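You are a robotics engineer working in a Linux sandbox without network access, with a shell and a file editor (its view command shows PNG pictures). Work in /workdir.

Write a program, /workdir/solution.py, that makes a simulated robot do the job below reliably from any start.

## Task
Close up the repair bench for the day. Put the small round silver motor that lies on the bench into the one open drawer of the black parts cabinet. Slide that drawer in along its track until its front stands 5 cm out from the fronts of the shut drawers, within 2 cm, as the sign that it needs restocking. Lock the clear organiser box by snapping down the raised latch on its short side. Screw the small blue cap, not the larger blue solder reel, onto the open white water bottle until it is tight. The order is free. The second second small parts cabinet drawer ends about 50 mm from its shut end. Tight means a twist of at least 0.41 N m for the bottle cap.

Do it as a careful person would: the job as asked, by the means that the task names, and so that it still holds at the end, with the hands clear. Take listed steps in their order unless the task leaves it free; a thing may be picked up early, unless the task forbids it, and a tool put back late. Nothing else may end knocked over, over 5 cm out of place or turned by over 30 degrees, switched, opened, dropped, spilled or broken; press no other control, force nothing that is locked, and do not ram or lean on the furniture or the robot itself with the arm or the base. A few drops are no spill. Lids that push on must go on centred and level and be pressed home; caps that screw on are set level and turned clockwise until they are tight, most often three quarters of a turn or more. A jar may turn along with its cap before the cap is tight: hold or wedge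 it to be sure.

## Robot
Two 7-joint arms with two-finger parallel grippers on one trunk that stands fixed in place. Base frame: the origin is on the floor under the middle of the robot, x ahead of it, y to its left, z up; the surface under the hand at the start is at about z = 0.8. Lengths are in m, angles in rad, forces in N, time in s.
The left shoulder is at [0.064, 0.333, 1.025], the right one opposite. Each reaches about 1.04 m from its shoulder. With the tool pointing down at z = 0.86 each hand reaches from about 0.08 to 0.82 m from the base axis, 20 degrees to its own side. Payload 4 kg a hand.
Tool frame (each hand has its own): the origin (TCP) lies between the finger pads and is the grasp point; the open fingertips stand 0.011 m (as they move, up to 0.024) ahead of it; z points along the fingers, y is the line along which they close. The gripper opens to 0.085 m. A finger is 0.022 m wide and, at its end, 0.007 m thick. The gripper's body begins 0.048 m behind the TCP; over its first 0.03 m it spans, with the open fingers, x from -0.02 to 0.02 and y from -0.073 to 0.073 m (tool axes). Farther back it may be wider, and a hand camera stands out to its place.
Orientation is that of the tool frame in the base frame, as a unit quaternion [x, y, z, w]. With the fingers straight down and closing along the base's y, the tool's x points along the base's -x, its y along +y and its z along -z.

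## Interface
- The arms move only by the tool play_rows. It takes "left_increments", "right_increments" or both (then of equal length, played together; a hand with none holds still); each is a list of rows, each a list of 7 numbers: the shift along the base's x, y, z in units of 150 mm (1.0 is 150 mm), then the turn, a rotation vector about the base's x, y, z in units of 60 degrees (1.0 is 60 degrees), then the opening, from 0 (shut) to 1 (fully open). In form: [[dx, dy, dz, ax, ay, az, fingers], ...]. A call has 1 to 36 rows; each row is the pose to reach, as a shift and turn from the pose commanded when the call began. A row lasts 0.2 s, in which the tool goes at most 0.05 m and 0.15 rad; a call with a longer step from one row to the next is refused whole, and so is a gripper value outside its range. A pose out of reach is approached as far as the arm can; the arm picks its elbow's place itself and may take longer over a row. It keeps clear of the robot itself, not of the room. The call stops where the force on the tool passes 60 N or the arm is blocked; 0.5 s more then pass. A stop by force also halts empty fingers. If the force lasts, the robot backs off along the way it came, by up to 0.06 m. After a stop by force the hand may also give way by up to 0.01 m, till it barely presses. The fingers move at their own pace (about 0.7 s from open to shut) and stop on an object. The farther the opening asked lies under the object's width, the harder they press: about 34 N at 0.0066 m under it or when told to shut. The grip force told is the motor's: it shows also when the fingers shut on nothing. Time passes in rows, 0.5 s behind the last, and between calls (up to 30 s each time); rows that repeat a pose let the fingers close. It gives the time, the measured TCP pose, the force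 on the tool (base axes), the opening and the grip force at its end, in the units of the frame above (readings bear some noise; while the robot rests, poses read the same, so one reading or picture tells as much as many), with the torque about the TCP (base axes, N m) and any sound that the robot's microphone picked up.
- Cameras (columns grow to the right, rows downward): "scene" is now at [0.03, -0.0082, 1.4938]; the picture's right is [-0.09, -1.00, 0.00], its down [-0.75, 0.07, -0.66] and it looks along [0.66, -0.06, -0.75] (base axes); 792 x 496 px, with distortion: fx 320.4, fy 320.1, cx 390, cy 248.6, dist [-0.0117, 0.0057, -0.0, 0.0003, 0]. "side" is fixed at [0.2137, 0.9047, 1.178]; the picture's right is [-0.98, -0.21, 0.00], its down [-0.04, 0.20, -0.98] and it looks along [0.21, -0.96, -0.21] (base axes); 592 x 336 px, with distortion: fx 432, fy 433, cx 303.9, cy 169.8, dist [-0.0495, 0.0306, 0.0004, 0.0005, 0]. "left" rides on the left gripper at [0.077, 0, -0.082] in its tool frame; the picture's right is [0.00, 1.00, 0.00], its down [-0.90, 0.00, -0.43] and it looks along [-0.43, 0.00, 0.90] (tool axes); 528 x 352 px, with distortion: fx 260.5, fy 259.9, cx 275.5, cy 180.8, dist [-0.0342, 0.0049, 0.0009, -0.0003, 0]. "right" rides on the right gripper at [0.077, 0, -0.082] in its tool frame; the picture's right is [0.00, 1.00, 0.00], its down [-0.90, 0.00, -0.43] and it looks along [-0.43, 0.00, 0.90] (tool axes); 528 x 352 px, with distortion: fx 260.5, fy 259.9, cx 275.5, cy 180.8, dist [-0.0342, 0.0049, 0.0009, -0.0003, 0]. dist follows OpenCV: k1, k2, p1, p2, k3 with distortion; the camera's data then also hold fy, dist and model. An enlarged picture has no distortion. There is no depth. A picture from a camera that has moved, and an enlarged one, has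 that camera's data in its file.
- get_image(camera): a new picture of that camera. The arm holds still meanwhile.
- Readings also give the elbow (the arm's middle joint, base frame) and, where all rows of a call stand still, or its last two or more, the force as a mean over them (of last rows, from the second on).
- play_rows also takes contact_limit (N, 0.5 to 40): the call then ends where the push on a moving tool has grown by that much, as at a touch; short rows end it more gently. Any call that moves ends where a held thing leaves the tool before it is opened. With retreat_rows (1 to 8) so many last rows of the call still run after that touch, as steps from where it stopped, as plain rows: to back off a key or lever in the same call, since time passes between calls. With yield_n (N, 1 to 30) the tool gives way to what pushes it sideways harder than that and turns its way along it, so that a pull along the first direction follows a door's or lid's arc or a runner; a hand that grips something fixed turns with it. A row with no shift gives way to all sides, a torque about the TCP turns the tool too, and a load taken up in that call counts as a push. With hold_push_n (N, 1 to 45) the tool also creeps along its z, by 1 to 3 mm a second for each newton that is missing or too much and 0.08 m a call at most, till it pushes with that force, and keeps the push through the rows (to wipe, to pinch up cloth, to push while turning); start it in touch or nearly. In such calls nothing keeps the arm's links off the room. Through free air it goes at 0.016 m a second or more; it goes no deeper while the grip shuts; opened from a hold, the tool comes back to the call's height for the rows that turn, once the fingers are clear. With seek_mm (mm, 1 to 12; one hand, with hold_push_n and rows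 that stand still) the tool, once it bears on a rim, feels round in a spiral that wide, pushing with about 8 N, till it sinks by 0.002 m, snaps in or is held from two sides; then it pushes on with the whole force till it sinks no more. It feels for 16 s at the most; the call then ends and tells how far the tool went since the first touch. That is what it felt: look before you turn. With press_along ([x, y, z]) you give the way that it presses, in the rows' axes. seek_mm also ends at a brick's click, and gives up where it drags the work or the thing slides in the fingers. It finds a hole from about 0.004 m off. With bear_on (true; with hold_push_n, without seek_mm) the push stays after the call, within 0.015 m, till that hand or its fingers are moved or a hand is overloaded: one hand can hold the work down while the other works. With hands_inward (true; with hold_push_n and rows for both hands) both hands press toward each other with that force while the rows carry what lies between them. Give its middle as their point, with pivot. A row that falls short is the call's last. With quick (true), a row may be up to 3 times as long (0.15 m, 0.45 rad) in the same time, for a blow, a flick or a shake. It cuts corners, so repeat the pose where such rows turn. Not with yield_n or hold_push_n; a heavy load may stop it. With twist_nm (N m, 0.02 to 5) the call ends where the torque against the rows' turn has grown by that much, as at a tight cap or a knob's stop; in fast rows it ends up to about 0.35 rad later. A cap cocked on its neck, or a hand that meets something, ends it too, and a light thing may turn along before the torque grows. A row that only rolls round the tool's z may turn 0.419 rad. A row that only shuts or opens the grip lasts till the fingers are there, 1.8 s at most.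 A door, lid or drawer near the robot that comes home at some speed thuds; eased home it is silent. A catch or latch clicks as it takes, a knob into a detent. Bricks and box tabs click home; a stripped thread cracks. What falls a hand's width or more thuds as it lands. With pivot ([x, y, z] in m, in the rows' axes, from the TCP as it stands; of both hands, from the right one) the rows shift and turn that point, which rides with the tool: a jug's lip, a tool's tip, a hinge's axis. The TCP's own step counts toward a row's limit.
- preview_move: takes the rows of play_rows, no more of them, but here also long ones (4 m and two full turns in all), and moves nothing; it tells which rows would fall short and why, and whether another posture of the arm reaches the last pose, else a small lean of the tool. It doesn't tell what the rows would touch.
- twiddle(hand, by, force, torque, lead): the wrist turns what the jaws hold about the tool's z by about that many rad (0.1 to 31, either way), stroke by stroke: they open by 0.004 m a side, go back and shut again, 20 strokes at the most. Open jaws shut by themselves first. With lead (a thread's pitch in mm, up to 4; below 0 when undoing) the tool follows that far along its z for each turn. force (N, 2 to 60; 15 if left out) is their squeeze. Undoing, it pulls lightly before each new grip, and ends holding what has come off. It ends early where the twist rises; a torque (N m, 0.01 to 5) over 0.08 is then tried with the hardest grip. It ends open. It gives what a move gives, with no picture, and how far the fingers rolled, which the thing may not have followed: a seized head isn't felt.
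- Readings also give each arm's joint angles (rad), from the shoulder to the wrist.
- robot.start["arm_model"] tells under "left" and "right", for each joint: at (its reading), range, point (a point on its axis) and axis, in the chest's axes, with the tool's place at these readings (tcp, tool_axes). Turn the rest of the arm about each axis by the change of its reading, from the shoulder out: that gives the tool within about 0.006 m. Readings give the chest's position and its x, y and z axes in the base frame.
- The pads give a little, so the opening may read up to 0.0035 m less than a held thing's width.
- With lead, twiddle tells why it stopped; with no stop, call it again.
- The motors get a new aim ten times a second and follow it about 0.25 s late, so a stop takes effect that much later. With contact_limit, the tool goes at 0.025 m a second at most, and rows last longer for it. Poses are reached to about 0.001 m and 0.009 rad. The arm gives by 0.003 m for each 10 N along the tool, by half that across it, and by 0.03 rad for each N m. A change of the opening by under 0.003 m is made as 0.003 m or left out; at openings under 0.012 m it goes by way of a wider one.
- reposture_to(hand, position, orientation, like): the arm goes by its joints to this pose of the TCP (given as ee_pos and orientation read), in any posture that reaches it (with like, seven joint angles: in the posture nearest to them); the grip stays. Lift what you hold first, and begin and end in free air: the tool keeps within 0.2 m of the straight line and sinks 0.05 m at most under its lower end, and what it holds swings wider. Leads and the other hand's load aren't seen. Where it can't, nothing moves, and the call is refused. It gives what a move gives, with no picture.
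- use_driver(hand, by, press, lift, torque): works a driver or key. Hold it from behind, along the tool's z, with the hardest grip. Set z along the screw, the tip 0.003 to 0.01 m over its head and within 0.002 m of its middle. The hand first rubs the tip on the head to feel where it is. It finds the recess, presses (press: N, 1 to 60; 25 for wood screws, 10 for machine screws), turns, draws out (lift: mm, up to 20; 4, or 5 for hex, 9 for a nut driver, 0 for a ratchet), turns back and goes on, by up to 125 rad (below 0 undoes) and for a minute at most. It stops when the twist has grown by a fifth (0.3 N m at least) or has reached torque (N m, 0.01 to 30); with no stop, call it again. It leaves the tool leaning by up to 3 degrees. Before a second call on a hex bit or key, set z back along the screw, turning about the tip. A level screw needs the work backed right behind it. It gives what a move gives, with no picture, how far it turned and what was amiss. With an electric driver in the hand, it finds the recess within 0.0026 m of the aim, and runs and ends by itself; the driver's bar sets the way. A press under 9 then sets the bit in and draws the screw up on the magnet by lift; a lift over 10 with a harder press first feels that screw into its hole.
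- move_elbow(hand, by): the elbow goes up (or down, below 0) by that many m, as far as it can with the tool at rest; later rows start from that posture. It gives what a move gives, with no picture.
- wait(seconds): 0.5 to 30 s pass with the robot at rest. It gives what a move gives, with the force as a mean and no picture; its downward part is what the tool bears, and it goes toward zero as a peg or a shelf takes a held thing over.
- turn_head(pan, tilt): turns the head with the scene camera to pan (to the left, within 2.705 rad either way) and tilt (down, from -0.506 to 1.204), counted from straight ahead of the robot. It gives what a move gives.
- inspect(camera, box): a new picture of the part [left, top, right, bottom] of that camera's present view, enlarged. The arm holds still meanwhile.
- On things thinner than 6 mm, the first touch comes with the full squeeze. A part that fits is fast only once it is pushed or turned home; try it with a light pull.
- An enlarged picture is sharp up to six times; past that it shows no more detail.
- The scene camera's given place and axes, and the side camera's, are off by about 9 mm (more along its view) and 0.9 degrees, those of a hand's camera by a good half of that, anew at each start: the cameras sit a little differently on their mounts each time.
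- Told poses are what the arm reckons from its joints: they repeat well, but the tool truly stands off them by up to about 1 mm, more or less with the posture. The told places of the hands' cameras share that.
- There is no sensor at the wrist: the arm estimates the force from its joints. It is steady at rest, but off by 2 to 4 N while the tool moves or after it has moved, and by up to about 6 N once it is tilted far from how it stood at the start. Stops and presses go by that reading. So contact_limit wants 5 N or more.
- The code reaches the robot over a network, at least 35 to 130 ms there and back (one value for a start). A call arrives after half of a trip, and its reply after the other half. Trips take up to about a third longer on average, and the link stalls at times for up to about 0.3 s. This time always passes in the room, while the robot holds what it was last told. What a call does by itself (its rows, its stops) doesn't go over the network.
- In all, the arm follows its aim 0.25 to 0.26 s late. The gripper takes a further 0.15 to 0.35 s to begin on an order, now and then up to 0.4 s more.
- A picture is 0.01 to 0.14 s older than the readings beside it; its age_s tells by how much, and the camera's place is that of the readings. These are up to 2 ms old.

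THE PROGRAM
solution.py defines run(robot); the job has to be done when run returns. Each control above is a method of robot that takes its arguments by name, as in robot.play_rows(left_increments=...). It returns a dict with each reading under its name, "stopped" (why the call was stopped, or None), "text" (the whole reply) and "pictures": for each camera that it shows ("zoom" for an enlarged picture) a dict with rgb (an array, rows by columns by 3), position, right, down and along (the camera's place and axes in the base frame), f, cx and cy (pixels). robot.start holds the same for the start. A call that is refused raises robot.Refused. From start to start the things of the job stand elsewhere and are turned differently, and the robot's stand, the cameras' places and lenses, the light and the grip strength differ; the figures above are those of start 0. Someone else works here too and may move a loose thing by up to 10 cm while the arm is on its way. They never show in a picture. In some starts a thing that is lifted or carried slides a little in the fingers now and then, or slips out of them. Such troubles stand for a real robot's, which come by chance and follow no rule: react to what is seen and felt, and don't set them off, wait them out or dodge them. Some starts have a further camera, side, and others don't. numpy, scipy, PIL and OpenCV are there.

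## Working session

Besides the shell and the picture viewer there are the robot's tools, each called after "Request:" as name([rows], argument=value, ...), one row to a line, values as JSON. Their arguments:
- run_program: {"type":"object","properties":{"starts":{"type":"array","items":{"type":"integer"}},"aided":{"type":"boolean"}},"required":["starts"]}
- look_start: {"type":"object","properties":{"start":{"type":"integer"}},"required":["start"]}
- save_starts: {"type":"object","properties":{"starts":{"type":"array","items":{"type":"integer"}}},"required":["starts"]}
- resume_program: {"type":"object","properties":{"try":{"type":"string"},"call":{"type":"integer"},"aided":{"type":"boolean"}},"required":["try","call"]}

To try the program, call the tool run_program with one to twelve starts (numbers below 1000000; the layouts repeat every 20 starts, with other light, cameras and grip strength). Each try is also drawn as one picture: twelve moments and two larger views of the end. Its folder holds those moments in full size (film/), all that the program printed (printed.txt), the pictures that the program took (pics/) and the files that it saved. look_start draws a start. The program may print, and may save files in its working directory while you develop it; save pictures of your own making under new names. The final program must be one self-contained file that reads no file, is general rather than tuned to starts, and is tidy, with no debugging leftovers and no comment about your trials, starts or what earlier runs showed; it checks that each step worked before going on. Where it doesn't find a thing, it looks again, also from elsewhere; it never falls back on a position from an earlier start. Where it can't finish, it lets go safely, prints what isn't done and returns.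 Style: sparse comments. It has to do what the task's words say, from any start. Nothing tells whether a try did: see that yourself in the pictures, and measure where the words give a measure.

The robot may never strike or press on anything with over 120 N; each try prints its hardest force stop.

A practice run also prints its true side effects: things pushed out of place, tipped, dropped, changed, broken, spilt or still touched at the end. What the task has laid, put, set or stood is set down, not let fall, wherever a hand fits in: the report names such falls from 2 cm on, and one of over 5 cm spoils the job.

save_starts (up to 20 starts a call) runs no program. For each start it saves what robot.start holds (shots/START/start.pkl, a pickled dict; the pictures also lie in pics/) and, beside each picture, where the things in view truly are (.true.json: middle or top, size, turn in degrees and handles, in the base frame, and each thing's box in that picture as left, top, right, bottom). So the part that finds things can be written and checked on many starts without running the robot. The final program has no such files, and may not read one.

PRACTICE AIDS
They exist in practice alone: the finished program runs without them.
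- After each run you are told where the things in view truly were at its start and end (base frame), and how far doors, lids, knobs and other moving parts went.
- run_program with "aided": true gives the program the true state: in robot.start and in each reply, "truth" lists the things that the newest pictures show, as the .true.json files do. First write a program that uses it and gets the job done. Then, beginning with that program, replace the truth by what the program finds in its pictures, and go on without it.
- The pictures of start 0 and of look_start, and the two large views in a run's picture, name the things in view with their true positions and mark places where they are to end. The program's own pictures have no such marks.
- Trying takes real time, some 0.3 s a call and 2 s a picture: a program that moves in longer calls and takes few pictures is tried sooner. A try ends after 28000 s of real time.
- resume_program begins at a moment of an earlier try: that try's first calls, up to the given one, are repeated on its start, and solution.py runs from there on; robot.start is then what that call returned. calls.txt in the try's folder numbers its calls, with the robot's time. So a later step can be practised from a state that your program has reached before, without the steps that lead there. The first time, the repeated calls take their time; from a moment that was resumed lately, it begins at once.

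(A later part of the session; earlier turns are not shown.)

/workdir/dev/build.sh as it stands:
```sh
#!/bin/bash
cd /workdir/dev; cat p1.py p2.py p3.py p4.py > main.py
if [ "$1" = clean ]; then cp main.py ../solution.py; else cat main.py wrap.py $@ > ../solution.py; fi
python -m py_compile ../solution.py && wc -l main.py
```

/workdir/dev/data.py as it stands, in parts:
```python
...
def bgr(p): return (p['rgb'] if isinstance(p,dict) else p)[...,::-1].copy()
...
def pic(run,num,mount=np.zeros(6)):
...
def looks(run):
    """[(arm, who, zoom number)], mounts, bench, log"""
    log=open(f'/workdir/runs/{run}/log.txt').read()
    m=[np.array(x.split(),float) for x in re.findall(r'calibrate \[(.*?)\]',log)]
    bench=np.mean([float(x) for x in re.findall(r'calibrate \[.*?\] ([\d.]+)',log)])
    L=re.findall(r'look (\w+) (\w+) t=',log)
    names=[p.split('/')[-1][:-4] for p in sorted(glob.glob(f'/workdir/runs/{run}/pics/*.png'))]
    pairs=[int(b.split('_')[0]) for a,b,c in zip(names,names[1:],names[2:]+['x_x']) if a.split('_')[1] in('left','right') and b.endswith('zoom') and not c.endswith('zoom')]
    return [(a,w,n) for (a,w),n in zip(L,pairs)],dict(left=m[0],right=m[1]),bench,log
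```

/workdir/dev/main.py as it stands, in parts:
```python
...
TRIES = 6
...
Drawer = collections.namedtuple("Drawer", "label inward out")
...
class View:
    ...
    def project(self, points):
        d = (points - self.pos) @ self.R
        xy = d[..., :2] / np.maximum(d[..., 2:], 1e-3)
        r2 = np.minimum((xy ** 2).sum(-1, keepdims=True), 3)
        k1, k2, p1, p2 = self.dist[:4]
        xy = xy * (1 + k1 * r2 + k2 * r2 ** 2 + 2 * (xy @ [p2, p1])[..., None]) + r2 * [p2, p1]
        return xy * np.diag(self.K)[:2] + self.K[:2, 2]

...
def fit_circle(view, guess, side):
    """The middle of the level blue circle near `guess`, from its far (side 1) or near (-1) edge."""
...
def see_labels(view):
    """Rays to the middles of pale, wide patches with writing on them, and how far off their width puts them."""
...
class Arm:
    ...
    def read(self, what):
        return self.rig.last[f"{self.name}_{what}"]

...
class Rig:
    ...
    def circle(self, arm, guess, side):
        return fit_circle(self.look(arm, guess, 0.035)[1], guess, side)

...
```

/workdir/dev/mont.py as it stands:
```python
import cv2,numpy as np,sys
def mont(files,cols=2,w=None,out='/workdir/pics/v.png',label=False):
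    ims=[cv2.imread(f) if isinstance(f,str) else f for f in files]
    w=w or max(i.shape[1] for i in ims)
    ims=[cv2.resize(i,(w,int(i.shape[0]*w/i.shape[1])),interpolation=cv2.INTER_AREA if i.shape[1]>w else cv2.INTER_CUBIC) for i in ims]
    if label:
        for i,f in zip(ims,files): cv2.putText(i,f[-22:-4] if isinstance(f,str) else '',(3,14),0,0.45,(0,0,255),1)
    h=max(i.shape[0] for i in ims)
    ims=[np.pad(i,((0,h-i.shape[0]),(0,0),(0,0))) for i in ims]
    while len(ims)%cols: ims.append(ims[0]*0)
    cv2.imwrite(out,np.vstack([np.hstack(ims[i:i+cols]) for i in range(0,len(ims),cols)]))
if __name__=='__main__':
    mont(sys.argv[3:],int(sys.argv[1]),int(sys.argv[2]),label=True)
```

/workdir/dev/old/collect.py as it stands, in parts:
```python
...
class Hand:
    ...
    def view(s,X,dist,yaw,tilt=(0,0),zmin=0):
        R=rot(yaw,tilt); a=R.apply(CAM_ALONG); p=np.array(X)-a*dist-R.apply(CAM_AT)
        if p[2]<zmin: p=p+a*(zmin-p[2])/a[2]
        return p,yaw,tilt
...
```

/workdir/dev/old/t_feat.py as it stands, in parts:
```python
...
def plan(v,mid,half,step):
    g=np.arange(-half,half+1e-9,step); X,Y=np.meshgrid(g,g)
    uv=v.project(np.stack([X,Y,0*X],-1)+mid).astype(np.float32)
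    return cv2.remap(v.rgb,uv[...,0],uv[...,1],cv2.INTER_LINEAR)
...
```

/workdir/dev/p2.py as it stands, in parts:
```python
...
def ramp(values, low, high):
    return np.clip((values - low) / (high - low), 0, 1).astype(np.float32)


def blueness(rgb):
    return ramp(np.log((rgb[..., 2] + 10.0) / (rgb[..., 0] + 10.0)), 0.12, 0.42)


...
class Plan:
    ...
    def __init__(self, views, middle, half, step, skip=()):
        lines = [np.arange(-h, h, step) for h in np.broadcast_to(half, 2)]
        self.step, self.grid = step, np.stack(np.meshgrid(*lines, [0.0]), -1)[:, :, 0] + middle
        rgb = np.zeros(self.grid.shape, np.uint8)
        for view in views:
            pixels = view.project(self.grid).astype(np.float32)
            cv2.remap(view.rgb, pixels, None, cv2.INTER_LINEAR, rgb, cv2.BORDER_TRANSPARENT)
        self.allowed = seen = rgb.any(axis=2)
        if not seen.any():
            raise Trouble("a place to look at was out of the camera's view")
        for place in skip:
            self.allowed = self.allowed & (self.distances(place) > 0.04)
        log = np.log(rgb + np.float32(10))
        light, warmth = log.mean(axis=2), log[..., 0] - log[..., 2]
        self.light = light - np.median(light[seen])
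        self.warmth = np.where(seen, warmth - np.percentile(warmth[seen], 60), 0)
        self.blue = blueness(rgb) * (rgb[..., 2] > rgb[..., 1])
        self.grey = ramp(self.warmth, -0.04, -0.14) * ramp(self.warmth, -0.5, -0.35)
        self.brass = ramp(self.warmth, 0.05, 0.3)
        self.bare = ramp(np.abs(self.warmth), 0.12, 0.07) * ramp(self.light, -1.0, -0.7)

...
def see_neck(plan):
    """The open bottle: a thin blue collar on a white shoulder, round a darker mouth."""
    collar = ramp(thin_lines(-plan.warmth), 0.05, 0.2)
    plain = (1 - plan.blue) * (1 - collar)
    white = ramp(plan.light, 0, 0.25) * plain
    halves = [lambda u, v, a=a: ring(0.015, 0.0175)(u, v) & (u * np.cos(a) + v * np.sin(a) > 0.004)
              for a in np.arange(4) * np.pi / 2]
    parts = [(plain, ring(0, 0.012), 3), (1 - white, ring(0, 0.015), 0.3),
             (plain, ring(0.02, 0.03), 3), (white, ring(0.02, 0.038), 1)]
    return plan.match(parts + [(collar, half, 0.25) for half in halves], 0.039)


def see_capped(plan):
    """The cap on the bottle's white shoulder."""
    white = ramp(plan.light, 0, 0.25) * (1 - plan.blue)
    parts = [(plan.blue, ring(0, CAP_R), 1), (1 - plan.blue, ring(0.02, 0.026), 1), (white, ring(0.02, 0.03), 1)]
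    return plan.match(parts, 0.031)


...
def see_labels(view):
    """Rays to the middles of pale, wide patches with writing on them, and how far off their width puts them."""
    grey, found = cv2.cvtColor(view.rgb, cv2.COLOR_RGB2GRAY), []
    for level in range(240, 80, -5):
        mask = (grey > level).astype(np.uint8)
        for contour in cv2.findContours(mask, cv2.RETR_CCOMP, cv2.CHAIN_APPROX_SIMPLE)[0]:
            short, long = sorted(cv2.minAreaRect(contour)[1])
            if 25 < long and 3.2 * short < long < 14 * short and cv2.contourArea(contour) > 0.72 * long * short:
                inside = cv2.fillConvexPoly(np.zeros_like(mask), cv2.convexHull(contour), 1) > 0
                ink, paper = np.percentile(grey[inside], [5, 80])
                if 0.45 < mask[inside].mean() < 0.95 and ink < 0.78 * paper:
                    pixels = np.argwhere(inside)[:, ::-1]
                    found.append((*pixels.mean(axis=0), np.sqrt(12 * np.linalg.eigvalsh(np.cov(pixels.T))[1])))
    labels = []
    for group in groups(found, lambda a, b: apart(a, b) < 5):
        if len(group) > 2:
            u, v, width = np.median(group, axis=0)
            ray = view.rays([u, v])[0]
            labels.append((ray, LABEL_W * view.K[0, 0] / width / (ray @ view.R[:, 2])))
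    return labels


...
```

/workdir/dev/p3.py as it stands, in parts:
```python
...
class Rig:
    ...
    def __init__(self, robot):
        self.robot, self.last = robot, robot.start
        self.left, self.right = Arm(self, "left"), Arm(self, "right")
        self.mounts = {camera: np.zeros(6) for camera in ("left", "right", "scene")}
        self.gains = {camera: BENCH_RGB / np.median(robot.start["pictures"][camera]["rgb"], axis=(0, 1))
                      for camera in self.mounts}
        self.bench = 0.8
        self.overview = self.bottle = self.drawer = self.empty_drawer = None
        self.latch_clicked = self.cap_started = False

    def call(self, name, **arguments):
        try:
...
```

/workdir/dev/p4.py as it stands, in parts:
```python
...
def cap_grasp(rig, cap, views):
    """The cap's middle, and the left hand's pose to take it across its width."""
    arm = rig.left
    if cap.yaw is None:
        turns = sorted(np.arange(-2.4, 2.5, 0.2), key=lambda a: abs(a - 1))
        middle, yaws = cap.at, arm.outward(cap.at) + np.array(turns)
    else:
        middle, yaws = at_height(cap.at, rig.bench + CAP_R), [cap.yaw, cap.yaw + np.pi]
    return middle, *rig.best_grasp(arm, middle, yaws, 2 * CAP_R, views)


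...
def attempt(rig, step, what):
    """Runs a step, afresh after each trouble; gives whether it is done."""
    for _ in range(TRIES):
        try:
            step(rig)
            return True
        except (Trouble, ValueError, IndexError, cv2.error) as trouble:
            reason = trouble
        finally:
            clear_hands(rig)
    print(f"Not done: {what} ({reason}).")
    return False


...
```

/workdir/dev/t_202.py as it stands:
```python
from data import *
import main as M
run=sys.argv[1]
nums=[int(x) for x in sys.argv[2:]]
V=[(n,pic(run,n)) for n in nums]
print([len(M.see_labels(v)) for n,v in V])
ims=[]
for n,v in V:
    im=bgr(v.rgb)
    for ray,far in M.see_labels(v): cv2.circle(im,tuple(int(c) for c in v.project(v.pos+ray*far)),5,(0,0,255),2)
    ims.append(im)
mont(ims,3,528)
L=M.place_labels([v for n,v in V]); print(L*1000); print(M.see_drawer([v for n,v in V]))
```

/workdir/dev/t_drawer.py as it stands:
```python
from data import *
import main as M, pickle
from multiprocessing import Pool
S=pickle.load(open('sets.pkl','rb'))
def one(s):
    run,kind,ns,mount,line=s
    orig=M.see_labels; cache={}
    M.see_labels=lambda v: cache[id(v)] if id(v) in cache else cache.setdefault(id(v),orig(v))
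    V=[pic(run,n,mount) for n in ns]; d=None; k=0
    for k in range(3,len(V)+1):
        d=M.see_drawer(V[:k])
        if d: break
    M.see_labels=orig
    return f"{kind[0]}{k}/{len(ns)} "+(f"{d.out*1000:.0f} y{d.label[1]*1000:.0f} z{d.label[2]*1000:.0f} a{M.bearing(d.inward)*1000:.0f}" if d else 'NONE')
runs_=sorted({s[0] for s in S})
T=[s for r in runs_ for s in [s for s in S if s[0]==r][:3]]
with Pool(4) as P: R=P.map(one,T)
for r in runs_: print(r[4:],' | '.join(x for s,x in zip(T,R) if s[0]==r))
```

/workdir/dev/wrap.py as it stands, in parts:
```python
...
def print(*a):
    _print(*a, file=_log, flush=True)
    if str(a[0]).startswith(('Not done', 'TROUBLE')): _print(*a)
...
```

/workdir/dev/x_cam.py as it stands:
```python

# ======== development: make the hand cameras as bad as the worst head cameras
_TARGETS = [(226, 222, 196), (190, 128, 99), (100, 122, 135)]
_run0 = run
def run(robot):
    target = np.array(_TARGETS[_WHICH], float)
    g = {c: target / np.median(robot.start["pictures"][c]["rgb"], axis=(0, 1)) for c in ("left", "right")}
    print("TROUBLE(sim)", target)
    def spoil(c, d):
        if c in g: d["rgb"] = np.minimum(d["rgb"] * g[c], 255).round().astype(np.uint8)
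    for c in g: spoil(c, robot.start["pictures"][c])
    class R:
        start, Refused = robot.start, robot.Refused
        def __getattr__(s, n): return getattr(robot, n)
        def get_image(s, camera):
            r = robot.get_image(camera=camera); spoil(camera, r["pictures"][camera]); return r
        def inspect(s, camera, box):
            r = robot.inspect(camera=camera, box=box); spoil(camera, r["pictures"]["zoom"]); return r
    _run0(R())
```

View /workdir/pics/v.png

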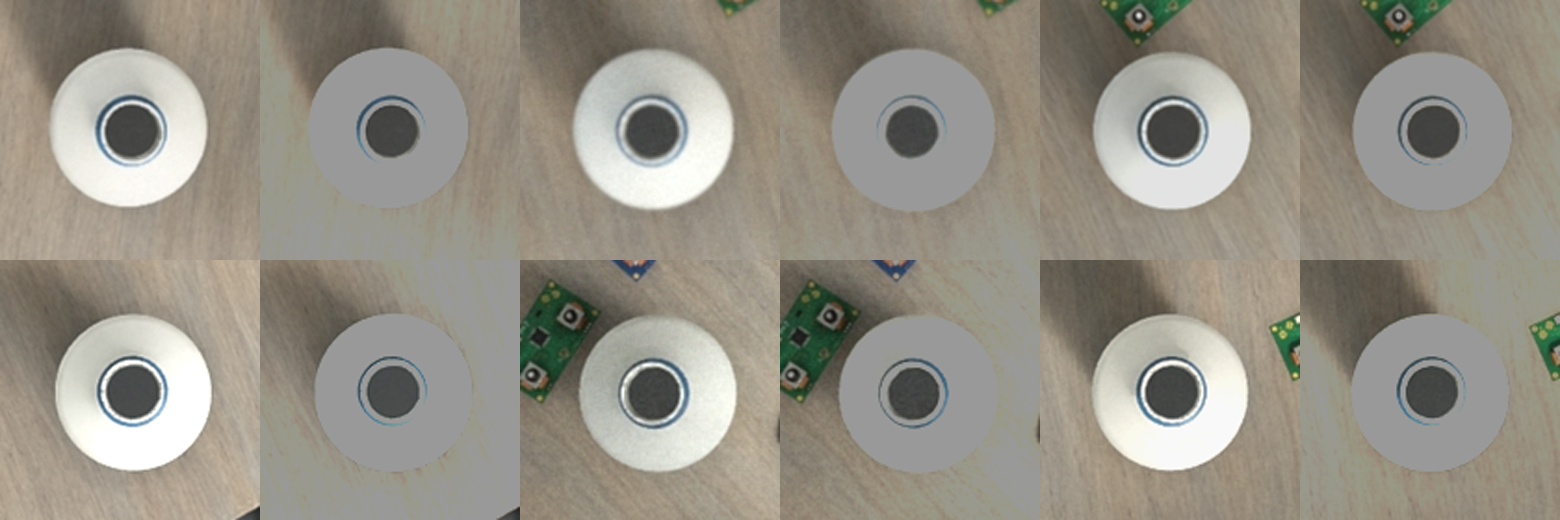

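```bash
cd /workdir/dev; cp p2.py p2_before_burnt.py; python - <<'E'
def sub(f,a,b):
    s=open(f).read(); assert s.count(a)==1,(f,a,s.count(a)); open(f,'w').write(s.replace(a,b))
sub('p2.py','''        self.light = light - np.median(light[seen])
        self.warmth = np.where(seen, warmth - np.percentile(warmth[seen], 60), 0)
        self.blue = blueness(rgb) * (rgb[..., 2] > rgb[..., 1])
''','''        burnt = rgb[..., 0] == rgb.max()
        self.light = light - np.median(light[seen])
        self.warmth = np.where(seen, warmth - np.percentile(warmth[seen & ~burnt], 60), 0)
        self.white = np.maximum(ramp(self.light, 0, 0.25), burnt)
        self.blue = blueness(rgb) * (rgb[..., 2] >= rgb[..., 1])
''')
sub('p2.py','''self.bare = ramp(np.abs(self.warmth), 0.12, 0.07) * ramp(self.light, -1.0, -0.7)''','''self.bare = np.maximum(ramp(np.abs(self.warmth), 0.12, 0.07) * ramp(self.light, -1.0, -0.7), burnt)''')
sub('p2.py','''white = ramp(plan.light, 0, 0.25) * plain''','''white = plan.white * plain''')
sub('p2.py','''white = ramp(plan.light, 0, 0.25) * (1 - plan.blue)''','''white = plan.white * (1 - plan.blue)''')
E
./build.sh; time timeout 560 python t_replay.py '043*' 226,222,196 -
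```

```text
1233 main.py
226,222,196
202 bottle:0.31,0.30 organi:0.29,0.33 latch:0.82/1.0,0.81/0.7 motor:0.64 motorF:0.66 circle:0.1,0.1,0.7,0.7,0.7,0.7 cap:1.00 capped:0.96
500 bottle:0.09,0.10 organi:0.32,0.26 latch:0.78/1.0,0.82/0.7 motor:0.74,0.71 motorF:0.69,0.67 circle:0.2,0.3,NO,0.4,0.2,0.2 cap:0.98 capped:0.95
531 bottle:0.34,0.32 organi:0.10!10,0.13!12 latch:NO,NO motor:0.77 motorF:0.63 circle:0.2,0.2,NO,0.6,0.6,0.5 cap:0.98 capped:0.97
533 bottle:0.39,0.36 organi:0.40,0.40 latch:0.82/2.1,0.88/0.5 motor:0.00!97 motorF:0.06!4 circle:0.1,0.1,0.6,0.7,0.6,0.6 cap:1.00 capped:0.97
536 bottle:0.18,0.19 organi:0.25!3,0.37!3 latch:0.83/0.7,0.87/0.0 motor:0.71 motorF:0.73 circle:0.1,0.1,1.2,1.2,1.3,1.2 cap:1.00 capped:0.98
538 bottle:0.21,0.23 organi:0.40,0.46 latch:0.84/1.6,0.86/0.7 motor:0.00!87 motorF:0.70 circle:0.0,0.1,1.3,1.3,1.3,1.3 cap:1.00 capped:0.93
551 bottle:0.37,0.49 organi:0.44,0.44 latch:0.86/0.0,0.88/0.0 motor:0.75 motorF:0.59 circle:0.1,0.1,0.4,0.3,0.4,0.5 cap:0.98 capped:0.97
569 bottle:0.25,0.35 organi:0.33,0.35 latch:0.81/1.1,0.89/0.7 motor:0.77,0.59 motorF:0.82,0.83 circle:0.0,0.1,0.5,0.6,0.4,0.5 cap:1.00 capped:0.96
573 bottle:0.34,0.42 organi:0.46,0.48 latch:0.86/0.5,0.88/0.5 motor:0.53 motorF:0.20 circle:0.1,0.0,0.8,0.8,0.8,0.9 cap:1.00 capped:0.99
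583 bottle:0.31,0.30 organi:0.36,0.38 latch:0.80/1.6,NO motor:0.63 motorF:0.42 circle:0.1,0.1,NO,0.6,0.5,0.4 cap:1.00 capped:0.96
-
202 bottle:0.58,0.61 organi:0.39,0.43 latch:0.88/0.5,0.88/0.0 motor:0.63 motorF:0.67 circle:0.1,0.1,0.8,0.7,0.7,0.8 cap:1.00 capped:0.99
500 bottle:0.28,0.31 organi:0.33,0.35 latch:0.84/0.5,0.83/0.0 motor:0.73,0.71 motorF:0.67,0.67 circle:0.1,0.1,0.2,0.2,0.2,0.2 cap:1.00 capped:0.98
531 bottle:0.52,0.49 organi:0.47,0.49 latch:0.88/0.5,0.90/0.0 motor:0.77 motorF:0.63 circle:0.1,0.1,0.5,0.6,0.6,0.5 cap:1.00 capped:0.96
533 bottle:0.52,0.49 organi:0.36,0.37 latch:0.89/0.0,0.90/0.0 motor:0.54 motorF:0.18 circle:0.1,0.0,0.6,0.6,0.7,0.6 cap:1.00 capped:0.94
536 bottle:0.36,0.35 organi:0.43,0.45 latch:0.86/0.5,0.87/0.0 motor:0.69 motorF:0.70 circle:0.1,0.1,1.2,1.2,1.3,1.2 cap:1.00 capped:0.92
538 bottle:0.32,0.33 organi:0.45,0.45 latch:0.89/0.5,0.86/0.0 motor:0.50 motorF:0.66 circle:0.0,0.1,1.2,1.3,1.2,1.2 cap:1.00 capped:0.93
551 bottle:0.48,0.63 organi:0.42,0.44 latch:0.86/0.0,0.89/0.0 motor:0.75 motorF:0.60 circle:0.1,0.0,0.4,0.4,0.4,0.5 cap:1.00 capped:0.98
569 bottle:0.31,0.42 organi:0.42,0.43 latch:0.87/0.5,0.90/0.0 motor:0.80,0.79 motorF:0.83,0.83 circle:0.0,0.0,0.5,0.6,0.5,0.5 cap:1.00 capped:0.84
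573 bottle:0.38,0.46 organi:0.44,0.47 latch:0.88/0.0,0.88/0.0 motor:0.59 motorF:0.20 circle:0.1,0.0,0.8,0.8,0.8,0.8 cap:1.00 capped:0.99
583 bottle:0.51,0.50 organi:0.39,0.38 latch:0.90/0.5,0.86/0.0 motor:0.72 motorF:0.53 circle:0.0,0.1,0.6,0.5,0.5,0.5 cap:1.00 capped:0.96
real	2m47.840s
user	5m4.071s
sys	0m7.262s
```

```bash
cd /workdir/dev; cat > t_ov2.py <<'E'
from data import *
import main as M
ims=[]
for run in sys.argv[1:]:
    L,mounts,bench,log=looks(run)
    c=[l for l in L if l[1]=='circle']
    g=np.array(re.findall(r"fit_circle \[.*?\] guess \[(.*?)\]",log)[2].split(),float)
    for sim in ('','226,222,196'):
        os.environ['SIM']=sim
        v=pic(run,c[2][2],mounts['left'])
        try: print(M.fit_circle(v,g,1)*1000)
        except M.Trouble as t: print(t)
        ims.append(bgr(v.rgb))
mont(ims,2,400)
E
timeout 200 python t_ov2.py 043_start500 043_start583
```

```text
[319.91 -41.54 814.7 ]
a blue edge is not where it was seen before
[369.91 -39.76 815.7 ]
a blue edge is not where it was seen before
```

View /workdir/pics/v.png

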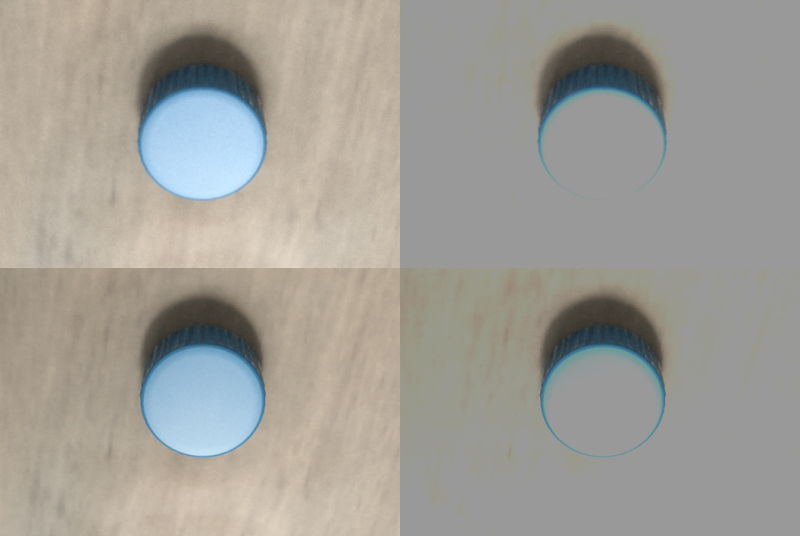

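```bash
cd /workdir/dev; python - <<'E'
def sub(f,a,b):
    s=open(f).read(); assert s.count(a)==1,(f,a,s.count(a)); open(f,'w').write(s.replace(a,b))
sub('p2.py','''    grey, found = cv2.cvtColor(view.rgb, cv2.COLOR_RGB2GRAY), []
    for level in range(240, 80, -5):
        mask = (grey > level).astype(np.uint8)
''','''    red, found = view.rgb[..., 0], []
    burnt = red.max()
    for level in burnt * np.arange(0.995, 0.32, -0.018):
        mask = (red > level).astype(np.uint8)
''')
sub('p2.py','''np.percentile(grey[inside], [5, 80])
                if 0.45 < mask[inside].mean() < 0.95 and ink < 0.78 * paper:''','''np.percentile(red[inside], [5, 80])
                if 0.45 < mask[inside].mean() < 0.95 and ink < (0.9 if paper == burnt else 0.78) * paper:''')
sub('p3.py','''        self.latch_clicked = self.cap_started = False
''','''        self.latch_clicked = self.cap_started = False
        self.failures = 0  # of the present step
''')
sub('p4.py','''        turns = sorted(np.arange(-2.4, 2.5, 0.2), key=lambda a: abs(a - 1))
''','''        # After a failure from another side, in case glare hid the cap's edge.
        turns = sorted(np.arange(-2.4, 2.5, 0.2), key=lambda a: abs(a - 1 + rig.failures % 4))
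''')
sub('p4.py','''    for _ in range(TRIES):
        try:
            step(rig)''','''    for failures in range(TRIES):
        rig.failures = failures
        try:
            step(rig)''')
E
./build.sh; sed -i 's/Pool(4)/Pool(2)/' t_drawer.py
python - <<'E'
s=open('/workdir/dev/t_drawer.py').read()
s=s.replace("runs_=sorted({s[0] for s in S})","runs_=sorted({s[0] for s in S if s[0][:3] in sys.argv[1].split(',')})")
s=s.replace("[:3]]\nwith","[:int(sys.argv[2])]]\nwith")
open('/workdir/dev/t_drawer.py','w').write(s)
E
time timeout 500 python t_drawer.py 035,043 4; SIM=226,222,196 timeout 200 python t_drawer.py 044 1
```

```text
1237 main.py
start108 c3/4 123 y-331 z1005 a9 | f3/3 124 y-333 z1005 a-1 | f3/3 116 y-333 z1004 a-1 | f3/3 117 y-333 z1005 a-6
start109 c3/4 125 y-283 z1004 a-2 | f3/3 125 y-283 z1005 a-4 | f3/4 125 y-283 z1005 a-5 | f3/3 125 y-283 z1005 a-5
start110 c3/3 126 y-333 z1004 a0 | f3/3 125 y-332 z1005 a6 | f3/3 125 y-332 z1005 a1 | f3/3 50 y-333 z1004 a-2
start111 c3/3 126 y-331 z1003 a0 | f3/3 125 y-332 z1004 a-3 | f3/3 125 y-332 z1004 a-3 | f3/3 125 y-332 z1004 a1
start112 c4/4 126 y-283 z1002 a1 | f3/3 127 y-282 z1002 a-1 | f3/3 125 y-283 z1001 a-1 | f3/3 51 y-283 z1001 a-6
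start113 c4/4 123 y-231 z1002 a1 | f3/3 124 y-231 z1004 a0 | f3/3 124 y-231 z1004 a4 | f3/3 50 y-231 z1004 a-2
start114 c3/3 125 y-280 z1006 a16 | f3/3 125 y-280 z1004 a1 | f3/3 125 y-280 z1004 a4 | f3/3 49 y-280 z1003 a0
start116 c3/3 125 y-282 z1004 a-2 | f3/3 125 y-282 z1004 a-0 | f3/3 125 y-283 z1004 a-3 | f3/3 51 y-283 z1005 a-3
start117 c3/4 124 y-333 z1003 a8 | f3/3 125 y-332 z1003 a1 | f3/3 125 y-332 z1004 a1 | f3/3 50 y-333 z1002 a-4
start118 c3/3 124 y-282 z1006 a-4 | f3/3 125 y-282 z1006 a-5 | f3/3 124 y-283 z1006 a-5 | f3/3 48 y-284 z1001 a-5
start119 c4/5 129 y-283 z1007 a19 | f3/3 129 y-281 z1003 a22 | f3/4 127 y-282 z1001 a7 | f4/4 128 y-281 z1002 a-4
start124 c3/4 124 y-282 z1005 a-2 | f3/4 125 y-283 z1005 a-5 | f4/4 125 y-283 z1005 a0 | f3/3 51 y-283 z1004 a-9
start202 c4/4 124 y-232 z1005 a2 | f3/3 125 y-230 z1004 a5 | f3/3 124 y-231 z1004 a2 | f3/3 52 y-231 z1004 a-4
start500 c3/4 123 y-282 z1003 a13 | f3/3 124 y-282 z1005 a-2 | f3/3 125 y-282 z1004 a3 | f3/3 125 y-282 z1004 a0
start531 c3/3 124 y-330 z1006 a6 | f3/3 125 y-330 z1006 a-3 | f3/3 125 y-330 z1006 a-1 | f3/3 51 y-330 z1006 a-1
start533 c4/4 124 y-233 z1006 a-5 | f3/3 125 y-233 z1006 a-6 | f3/3 125 y-233 z1006 a-1 | f3/3 51 y-233 z1006 a-5
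start536 c5/5 120 y-282 z998 a27 | f3/3 125 y-283 z1001 a1 | f3/4 126 y-282 z1001 a7 | f3/3 48 y-282 z1000 a-5
start538 c3/4 123 y-280 z1004 a10 | f3/3 126 y-280 z1007 a-5 | f3/3 126 y-280 z1006 a3 | f3/3 50 y-280 z1005 a1
start551 c3/3 125 y-330 z1005 a5 | f3/3 125 y-330 z1005 a-3 | f3/3 124 y-331 z1005 a-2 | f3/3 52 y-331 z1004 a-6
start569 c3/4 123 y-282 z1005 a17 | f3/3 124 y-282 z1004 a2 | f3/3 125 y-282 z1005 a0 | f3/3 125 y-282 z1004 a-0
start573 c4/4 124 y-231 z1003 a5 | f3/3 125 y-232 z1005 a-0 | f3/3 125 y-232 z1004 a1 | f3/3 51 y-232 z1004 a-2
start583 c4/4 123 y-282 z1005 a-5 | f3/3 125 y-283 z1005 a-4 | f3/3 124 y-282 z1005 a-2 | f3/3 49 y-283 z1001 a-2
start510 c5/9 127 y-331 z1004 a-2
start515 c9/9 NONE
start517 c4/9 122 y-332 z1005 a16
real	2m42.522s
user	4m45.916s
sys	0m5.468s
```

```bash
cd /workdir/dev; printf "_WHICH = 0\nTRIES = 3\n" > x_w.py; ./build.sh x_cam.py x_w.py
```

```text
1237 main.py
```

Request:
run_program(starts=[583,517], aided=true)

```text
start 583: the program ran to its end; ended at 2339 s after 1042 calls; force stops 0; side effects: none; picture: runs/045_start583/film.png
truly, at the start (base frame, m): rumble motor middle [0.327, 0.058, 0.81], turned 28.0 degrees; second second small parts cabinet drawer inside top [0.837, -0.282, 0.958], turned -90.0 degrees; second second small parts cabinet drawer middle [0.835, -0.282, 0.975], slid to 0.1248 (shut 0.0, open 0.125); organiser latch middle [0.647, 0.315, 0.845], turned to 80.0 degrees (shut 0.0, open 80.0); water bottle middle [0.568, 0.185, 0.914], turned 89.0 degrees; bottle cap middle [0.37, -0.04, 0.808], turned -90.0 degrees
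truly, at the end (base frame, m): rumble motor middle [0.327, 0.058, 0.81], turned 28.0 degrees; second second small parts cabinet drawer inside top [0.837, -0.282, 0.958], turned -90.0 degrees; second second small parts cabinet drawer middle [0.835, -0.282, 0.975], slid to 0.1248 (shut 0.0, open 0.125); organiser latch middle [0.647, 0.326, 0.833], turned to -0.0 degrees (shut 0.0, open 80.0); water bottle middle [0.568, 0.184, 0.914], turned 84.0 degrees; spray bottle trigger middle [0.665, -0.438, 1.025], turned to -0.0 degrees (shut 0.0, open 20.0); direction pad middle [0.577, 0.552, 0.806], turned -90.0 degrees; flex film bag middle [0.609, 0.482, 0.841], its own corners [[0.584, 0.519, 0.842], [0.588, 0.442, 0.837], [0.627, 0.452, 0.842], [0.636, 0.516, 0.841]], 100% lying open; repair ticket middle [0.55, -0.48, 0.8], turned -90.0 degrees; spray bottle middle [0.665, -0.475, 0.935], turned -90.0 degrees; flex film bag middle [0.616, 0.473, 0.84], its own corners [[0.581, 0.524, 0.841], [0.584, 0.427, 0.835], [0.648, 0.424, 0.841], [0.652, 0.517, 0.837]], 100% lying open; direction pad middle [0.594, 0.526, 0.806], turned -65.0 degrees; tested stamp middle [0.55, -0.385, 0.838], turned 0.0 degrees; organiser lid middle [0.637, 0.447, 0.849], turned to -0.0 degrees (shut 0.0, open 185.0); compartment divider middle [0.59, 0.391, 0.821], turned -90.0 degrees; boot-shaped trigger middle [0.63, 0.433, 0.824], turned -90.0 degrees
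truly, parts that move: second second small parts cabinet drawer slides from 0 (shut) to 125 (open) mm: 124.8 at the start, 124.8 to 124.8 on the way, 124.8 at the end; organiser latch turns from 0 (shut) to 80 (open) degrees: 80 at the start, -0 to 80 on the way, -0 at the end; spray bottle trigger turns from 0 (shut) to 20 (open) degrees: -0 at the start, -0 to -0 on the way, -0 at the end; organiser lid turns from 0 (shut) to 185 (open) degrees: -0 at the start, -0 to -0 on the way, -0 at the end; top left small parts cabinet drawer slides from 0 (shut) to 125 (open) mm: 0 at the start, 0 to 0 on the way, 0 at the end; top second small parts cabinet drawer slides from 0 (shut) to 125 (open) mm: 0 at the start, 0 to 0 on the way, 0 at the end; top right small parts cabinet drawer slides from 0 (shut) to 125 (open) mm: 0 at the start, 0 to 0 on the way, 0 at the end; top third small parts cabinet drawer slides from 0 (shut) to 125 (open) mm: 0 at the start, 0 to 0 on the way, 0 at the end
TROUBLE(sim) [226. 222. 196.]
TROUBLE the box is no longer where it was ['lock_box:877', 'press_latch:860']
TROUBLE the open drawer was not found ['store_motor:951', 'find_drawer:916']
TROUBLE the open drawer was not found ['store_motor:951', 'find_drawer:916']
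TROUBLE the open drawer was not found ['store_motor:951', 'find_drawer:916']
Not done: putting the motor into the drawer (the open drawer was not found).
TROUBLE the open drawer was not found ['set_drawer:973', 'find_drawer:916']
TROUBLE the open drawer was not found ['set_drawer:973', 'find_drawer:916']
TROUBLE the open drawer was not found ['set_drawer:973', 'find_drawer:916']
Not done: setting the drawer 5 cm out (the open drawer was not found).
TROUBLE a blue edge is not where it was seen before ['cap_bottle:1190', 'start_cap:1118', 'pick_cap:1086', 'circle:707', 'g:1265', 'fit_circle:380', 'fit_outline:369']

start 517: the program ran to its end; ended at 816 s after 373 calls; force stops 0; side effects: none; picture: runs/045_start517/film.png
truly, at the start (base frame, m): rumble motor middle [0.224, -0.063, 0.81], turned 157.0 degrees; second second small parts cabinet drawer inside top [0.737, -0.332, 0.958], turned -90.0 degrees; second second small parts cabinet drawer middle [0.735, -0.332, 0.975], slid to 0.1248 (shut 0.0, open 0.125); organiser latch middle [0.547, 0.265, 0.845], turned to 80.0 degrees (shut 0.0, open 80.0); water bottle middle [0.342, 0.012, 0.914], turned 156.0 degrees; bottle cap middle [0.27, -0.09, 0.808], turned -90.0 degrees; spray bottle trigger middle [0.565, -0.488, 1.025], turned to -0.0 degrees (shut 0.0, open 20.0); circuit board middle [0.48, -0.14, 0.809], turned -90.0 degrees; rear cover middle [0.48, -0.28, 0.808], turned -101.0 degrees
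truly, at the end (base frame, m): rumble motor middle [0.799, -0.332, 0.968], turned 0.0 degrees; second second small parts cabinet drawer inside top [0.808, -0.332, 0.958], turned -90.0 degrees; second second small parts cabinet drawer middle [0.807, -0.332, 0.975], slid to 0.053 (shut 0.0, open 0.125); organiser latch middle [0.547, 0.276, 0.833], turned to -0.0 degrees (shut 0.0, open 80.0); water bottle middle [0.341, 0.012, 0.914], turned 155.0 degrees; spray bottle trigger middle [0.565, -0.488, 1.025], turned to -0.0 degrees (shut 0.0, open 20.0); spray bottle middle [0.565, -0.525, 0.935], turned -90.0 degrees; tested stamp middle [0.45, -0.435, 0.838], turned 0.0 degrees; repair ticket middle [0.45, -0.53, 0.8], turned -90.0 degrees; direction pad middle [0.477, 0.502, 0.806], turned -90.0 degrees; compartment divider middle [0.49, 0.457, 0.821], turned -90.0 degrees; flex film bag middle [0.509, 0.432, 0.841], its own corners [[0.484, 0.469, 0.842], [0.488, 0.392, 0.837], [0.527, 0.402, 0.842], [0.536, 0.466, 0.841]], 100% lying open; flex film bag middle [0.516, 0.423, 0.84], its own corners [[0.481, 0.474, 0.841], [0.484, 0.377, 0.835], [0.548, 0.374, 0.841], [0.552, 0.467, 0.837]], 100% lying open; direction pad middle [0.494, 0.476, 0.806], turned -65.0 degrees; organiser lid middle [0.537, 0.397, 0.849], turned to -0.0 degrees (shut 0.0, open 185.0); battery cover middle [0.534, 0.449, 0.805], turned -91.0 degrees
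truly, parts that move: second second small parts cabinet drawer slides from 0 (shut) to 125 (open) mm: 124.8 at the start, 53 to 124.8 on the way, 53 at the end; organiser latch turns from 0 (shut) to 80 (open) degrees: 80 at the start, -0 to 80 on the way, -0 at the end; spray bottle trigger turns from 0 (shut) to 20 (open) degrees: -0 at the start, -0 to -0 on the way, -0 at the end; organiser lid turns from 0 (shut) to 185 (open) degrees: -0 at the start, -0 to -0 on the way, -0 at the end; top left small parts cabinet drawer slides from 0 (shut) to 125 (open) mm: 0 at the start, 0 to 0 on the way, 0 at the end; top second small parts cabinet drawer slides from 0 (shut) to 125 (open) mm: 0 at the start, 0 to 0 on the way, 0 at the end; second left small parts cabinet drawer slides from 0 (shut) to 125 (open) mm: 0 at the start, 0 to 0 on the way, 0 at the end; top third small parts cabinet drawer slides from 0 (shut) to 125 (open) mm: 0 at the start, 0 to 0 on the way, 0 at the end
TROUBLE(sim) [226. 222. 196.]
TROUBLE the right fingers came down on something ['store_motor:956', 'pick_motor:930', 'take:614']
```

```bash
cd /workdir/dev; python - <<'E'
from data import *
L,m,b,log=looks('045_start583')
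print([n for a,w,n in L if w=='measure_drawer'][:12])
print(re.findall(r'see_drawer Drawer.*',log)[:5])
E
grep -B8 -A3 "came down" ../runs/045_start517/log.txt | cut -c1-170;  grep -E "spot motor" ../runs/045_start517/log.txt | cut -c1-170
SIM=226,222,196 timeout 200 python t_202.py 045_start583 $(python -c "
from data import *
print(*[n for a,w,n in looks('045_start583')[0] if w=='measure_drawer'][:9])")
```

```text
[1029, 1035, 1038, 1052, 1054, 1061, 1069, 111, 116, 120, 129, 133]
['see_drawer Drawer(label=array([ 0.7579, -0.282 ,  1.0041]), inward=array([ 1.    , -0.0029,  0.    ]), out=np.float64(0.12229850205241885))', 'see_drawer Drawer(label=array([ 0.7576, -0.2818,  1.0041]), inward=array([0.9999, 0.0104, 0.    ]), out=np.float64(0.12156643389703198))']
   look right locate t=351.8
   spot bottle's neck 0.07 [ 0.5767 -0.1092  1.0134] yaw 0.0 NO
   spot motor 0.37 [ 0.6736 -0.1343  0.8119] yaw 0.58
   roomiest [ 0.6717 -0.1355  0.8302] z [ 0.0998  0.0661 -0.9928] x [0.8277 0.5482 0.1197] gap 0.250
   t=366 play_ r {'contact_limit': 15} p=[ 0.6718 -0.1358  0.9004] w=0.0852 F=[-0.2, 0.7, -0.5] Tz=0.21 q7=0.298  
   look right pick_motor t=365.7
   spot motor 0.63 [ 0.6686 -0.1298  0.8119] yaw 0.45
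   t=374 play_ r {'contact_limit': 10} p=[ 0.6672 -0.1304  0.842 ] w=0.0355 F=[0.0, 1.4, 2.8] Tz=-0.07 q7=0.164  stopped in row 2 (right hand): the force on the tool chan
TROUBLE the right fingers came down on something ['store_motor:956', 'pick_motor:930', 'take:614']
STEP store_motor t=383
   look right measure_drawer t=391.2
   see_drawer None
   spot motor 0.62 [ 0.2256 -0.0701  0.8119] yaw 2.73
   spot motor 0.06 [0.3239 0.0451 0.8119] yaw 2.34 NO
   spot motor 0.20 [0.6156 0.0079 0.8119] yaw 0.0
   spot motor 0.18 [ 0.7035 -0.1135  0.8119] yaw 3.51 NO
   spot motor 0.15 [ 0.6923 -0.152   0.8119] yaw 0.39
   spot motor 0.37 [ 0.6736 -0.1343  0.8119] yaw 0.58
   spot motor 0.63 [ 0.6686 -0.1298  0.8119] yaw 0.45
   spot motor 0.61 [ 0.2256 -0.0701  0.8119] yaw 2.73
   spot motor 0.60 [ 0.229  -0.0654  0.8119] yaw 2.73
   spot motor 0.64 [ 0.229  -0.0644  0.8119] yaw 2.78
[0, 0, 0, 1, 0, 0, 1, 2, 0]
[]
None
```

```bash
cd /workdir/dev; sed -i "s|names=\[p.split('/')\[-1\]\[:-4\] for p in sorted(glob.glob(f'/workdir/runs/{run}/pics/\*.png'))\]|names=sorted((p.split('/')[-1][:-4] for p in glob.glob(f'/workdir/runs/{run}/pics/*.png')),key=lambda s:int(s.split('_')[0]))|" data.py; SIM=226,222,196 python - <<'E'
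from data import *
L,m,b,log=looks('045_start517')
ns=[n for a,w,n in L if w in('locate','pick_motor') and a=='right']; print(ns)
ims=[bgr(pic('045_start517',n).rgb) for n in ns]
L,m,b,log=looks('045_start583')
ns=[n for a,w,n in L if w=='measure_drawer'][:15]; print(ns)
import main as M
for n in ns[:3]+ns[6:12]:
    v=pic('045_start583',n); im=bgr(v.rgb)
    for ray,far in M.see_labels(v): cv2.circle(im,tuple(int(c) for c in v.project(v.pos+ray*far)),5,(0,0,255),2)
    ims.append(im)
mont(ims[:15],4,440)
E
```

```text
[166, 171, 189, 194, 243, 248]
[129, 133, 138, 142, 147, 151, 156, 161, 165, 185, 189, 193, 198, 202, 206]
```

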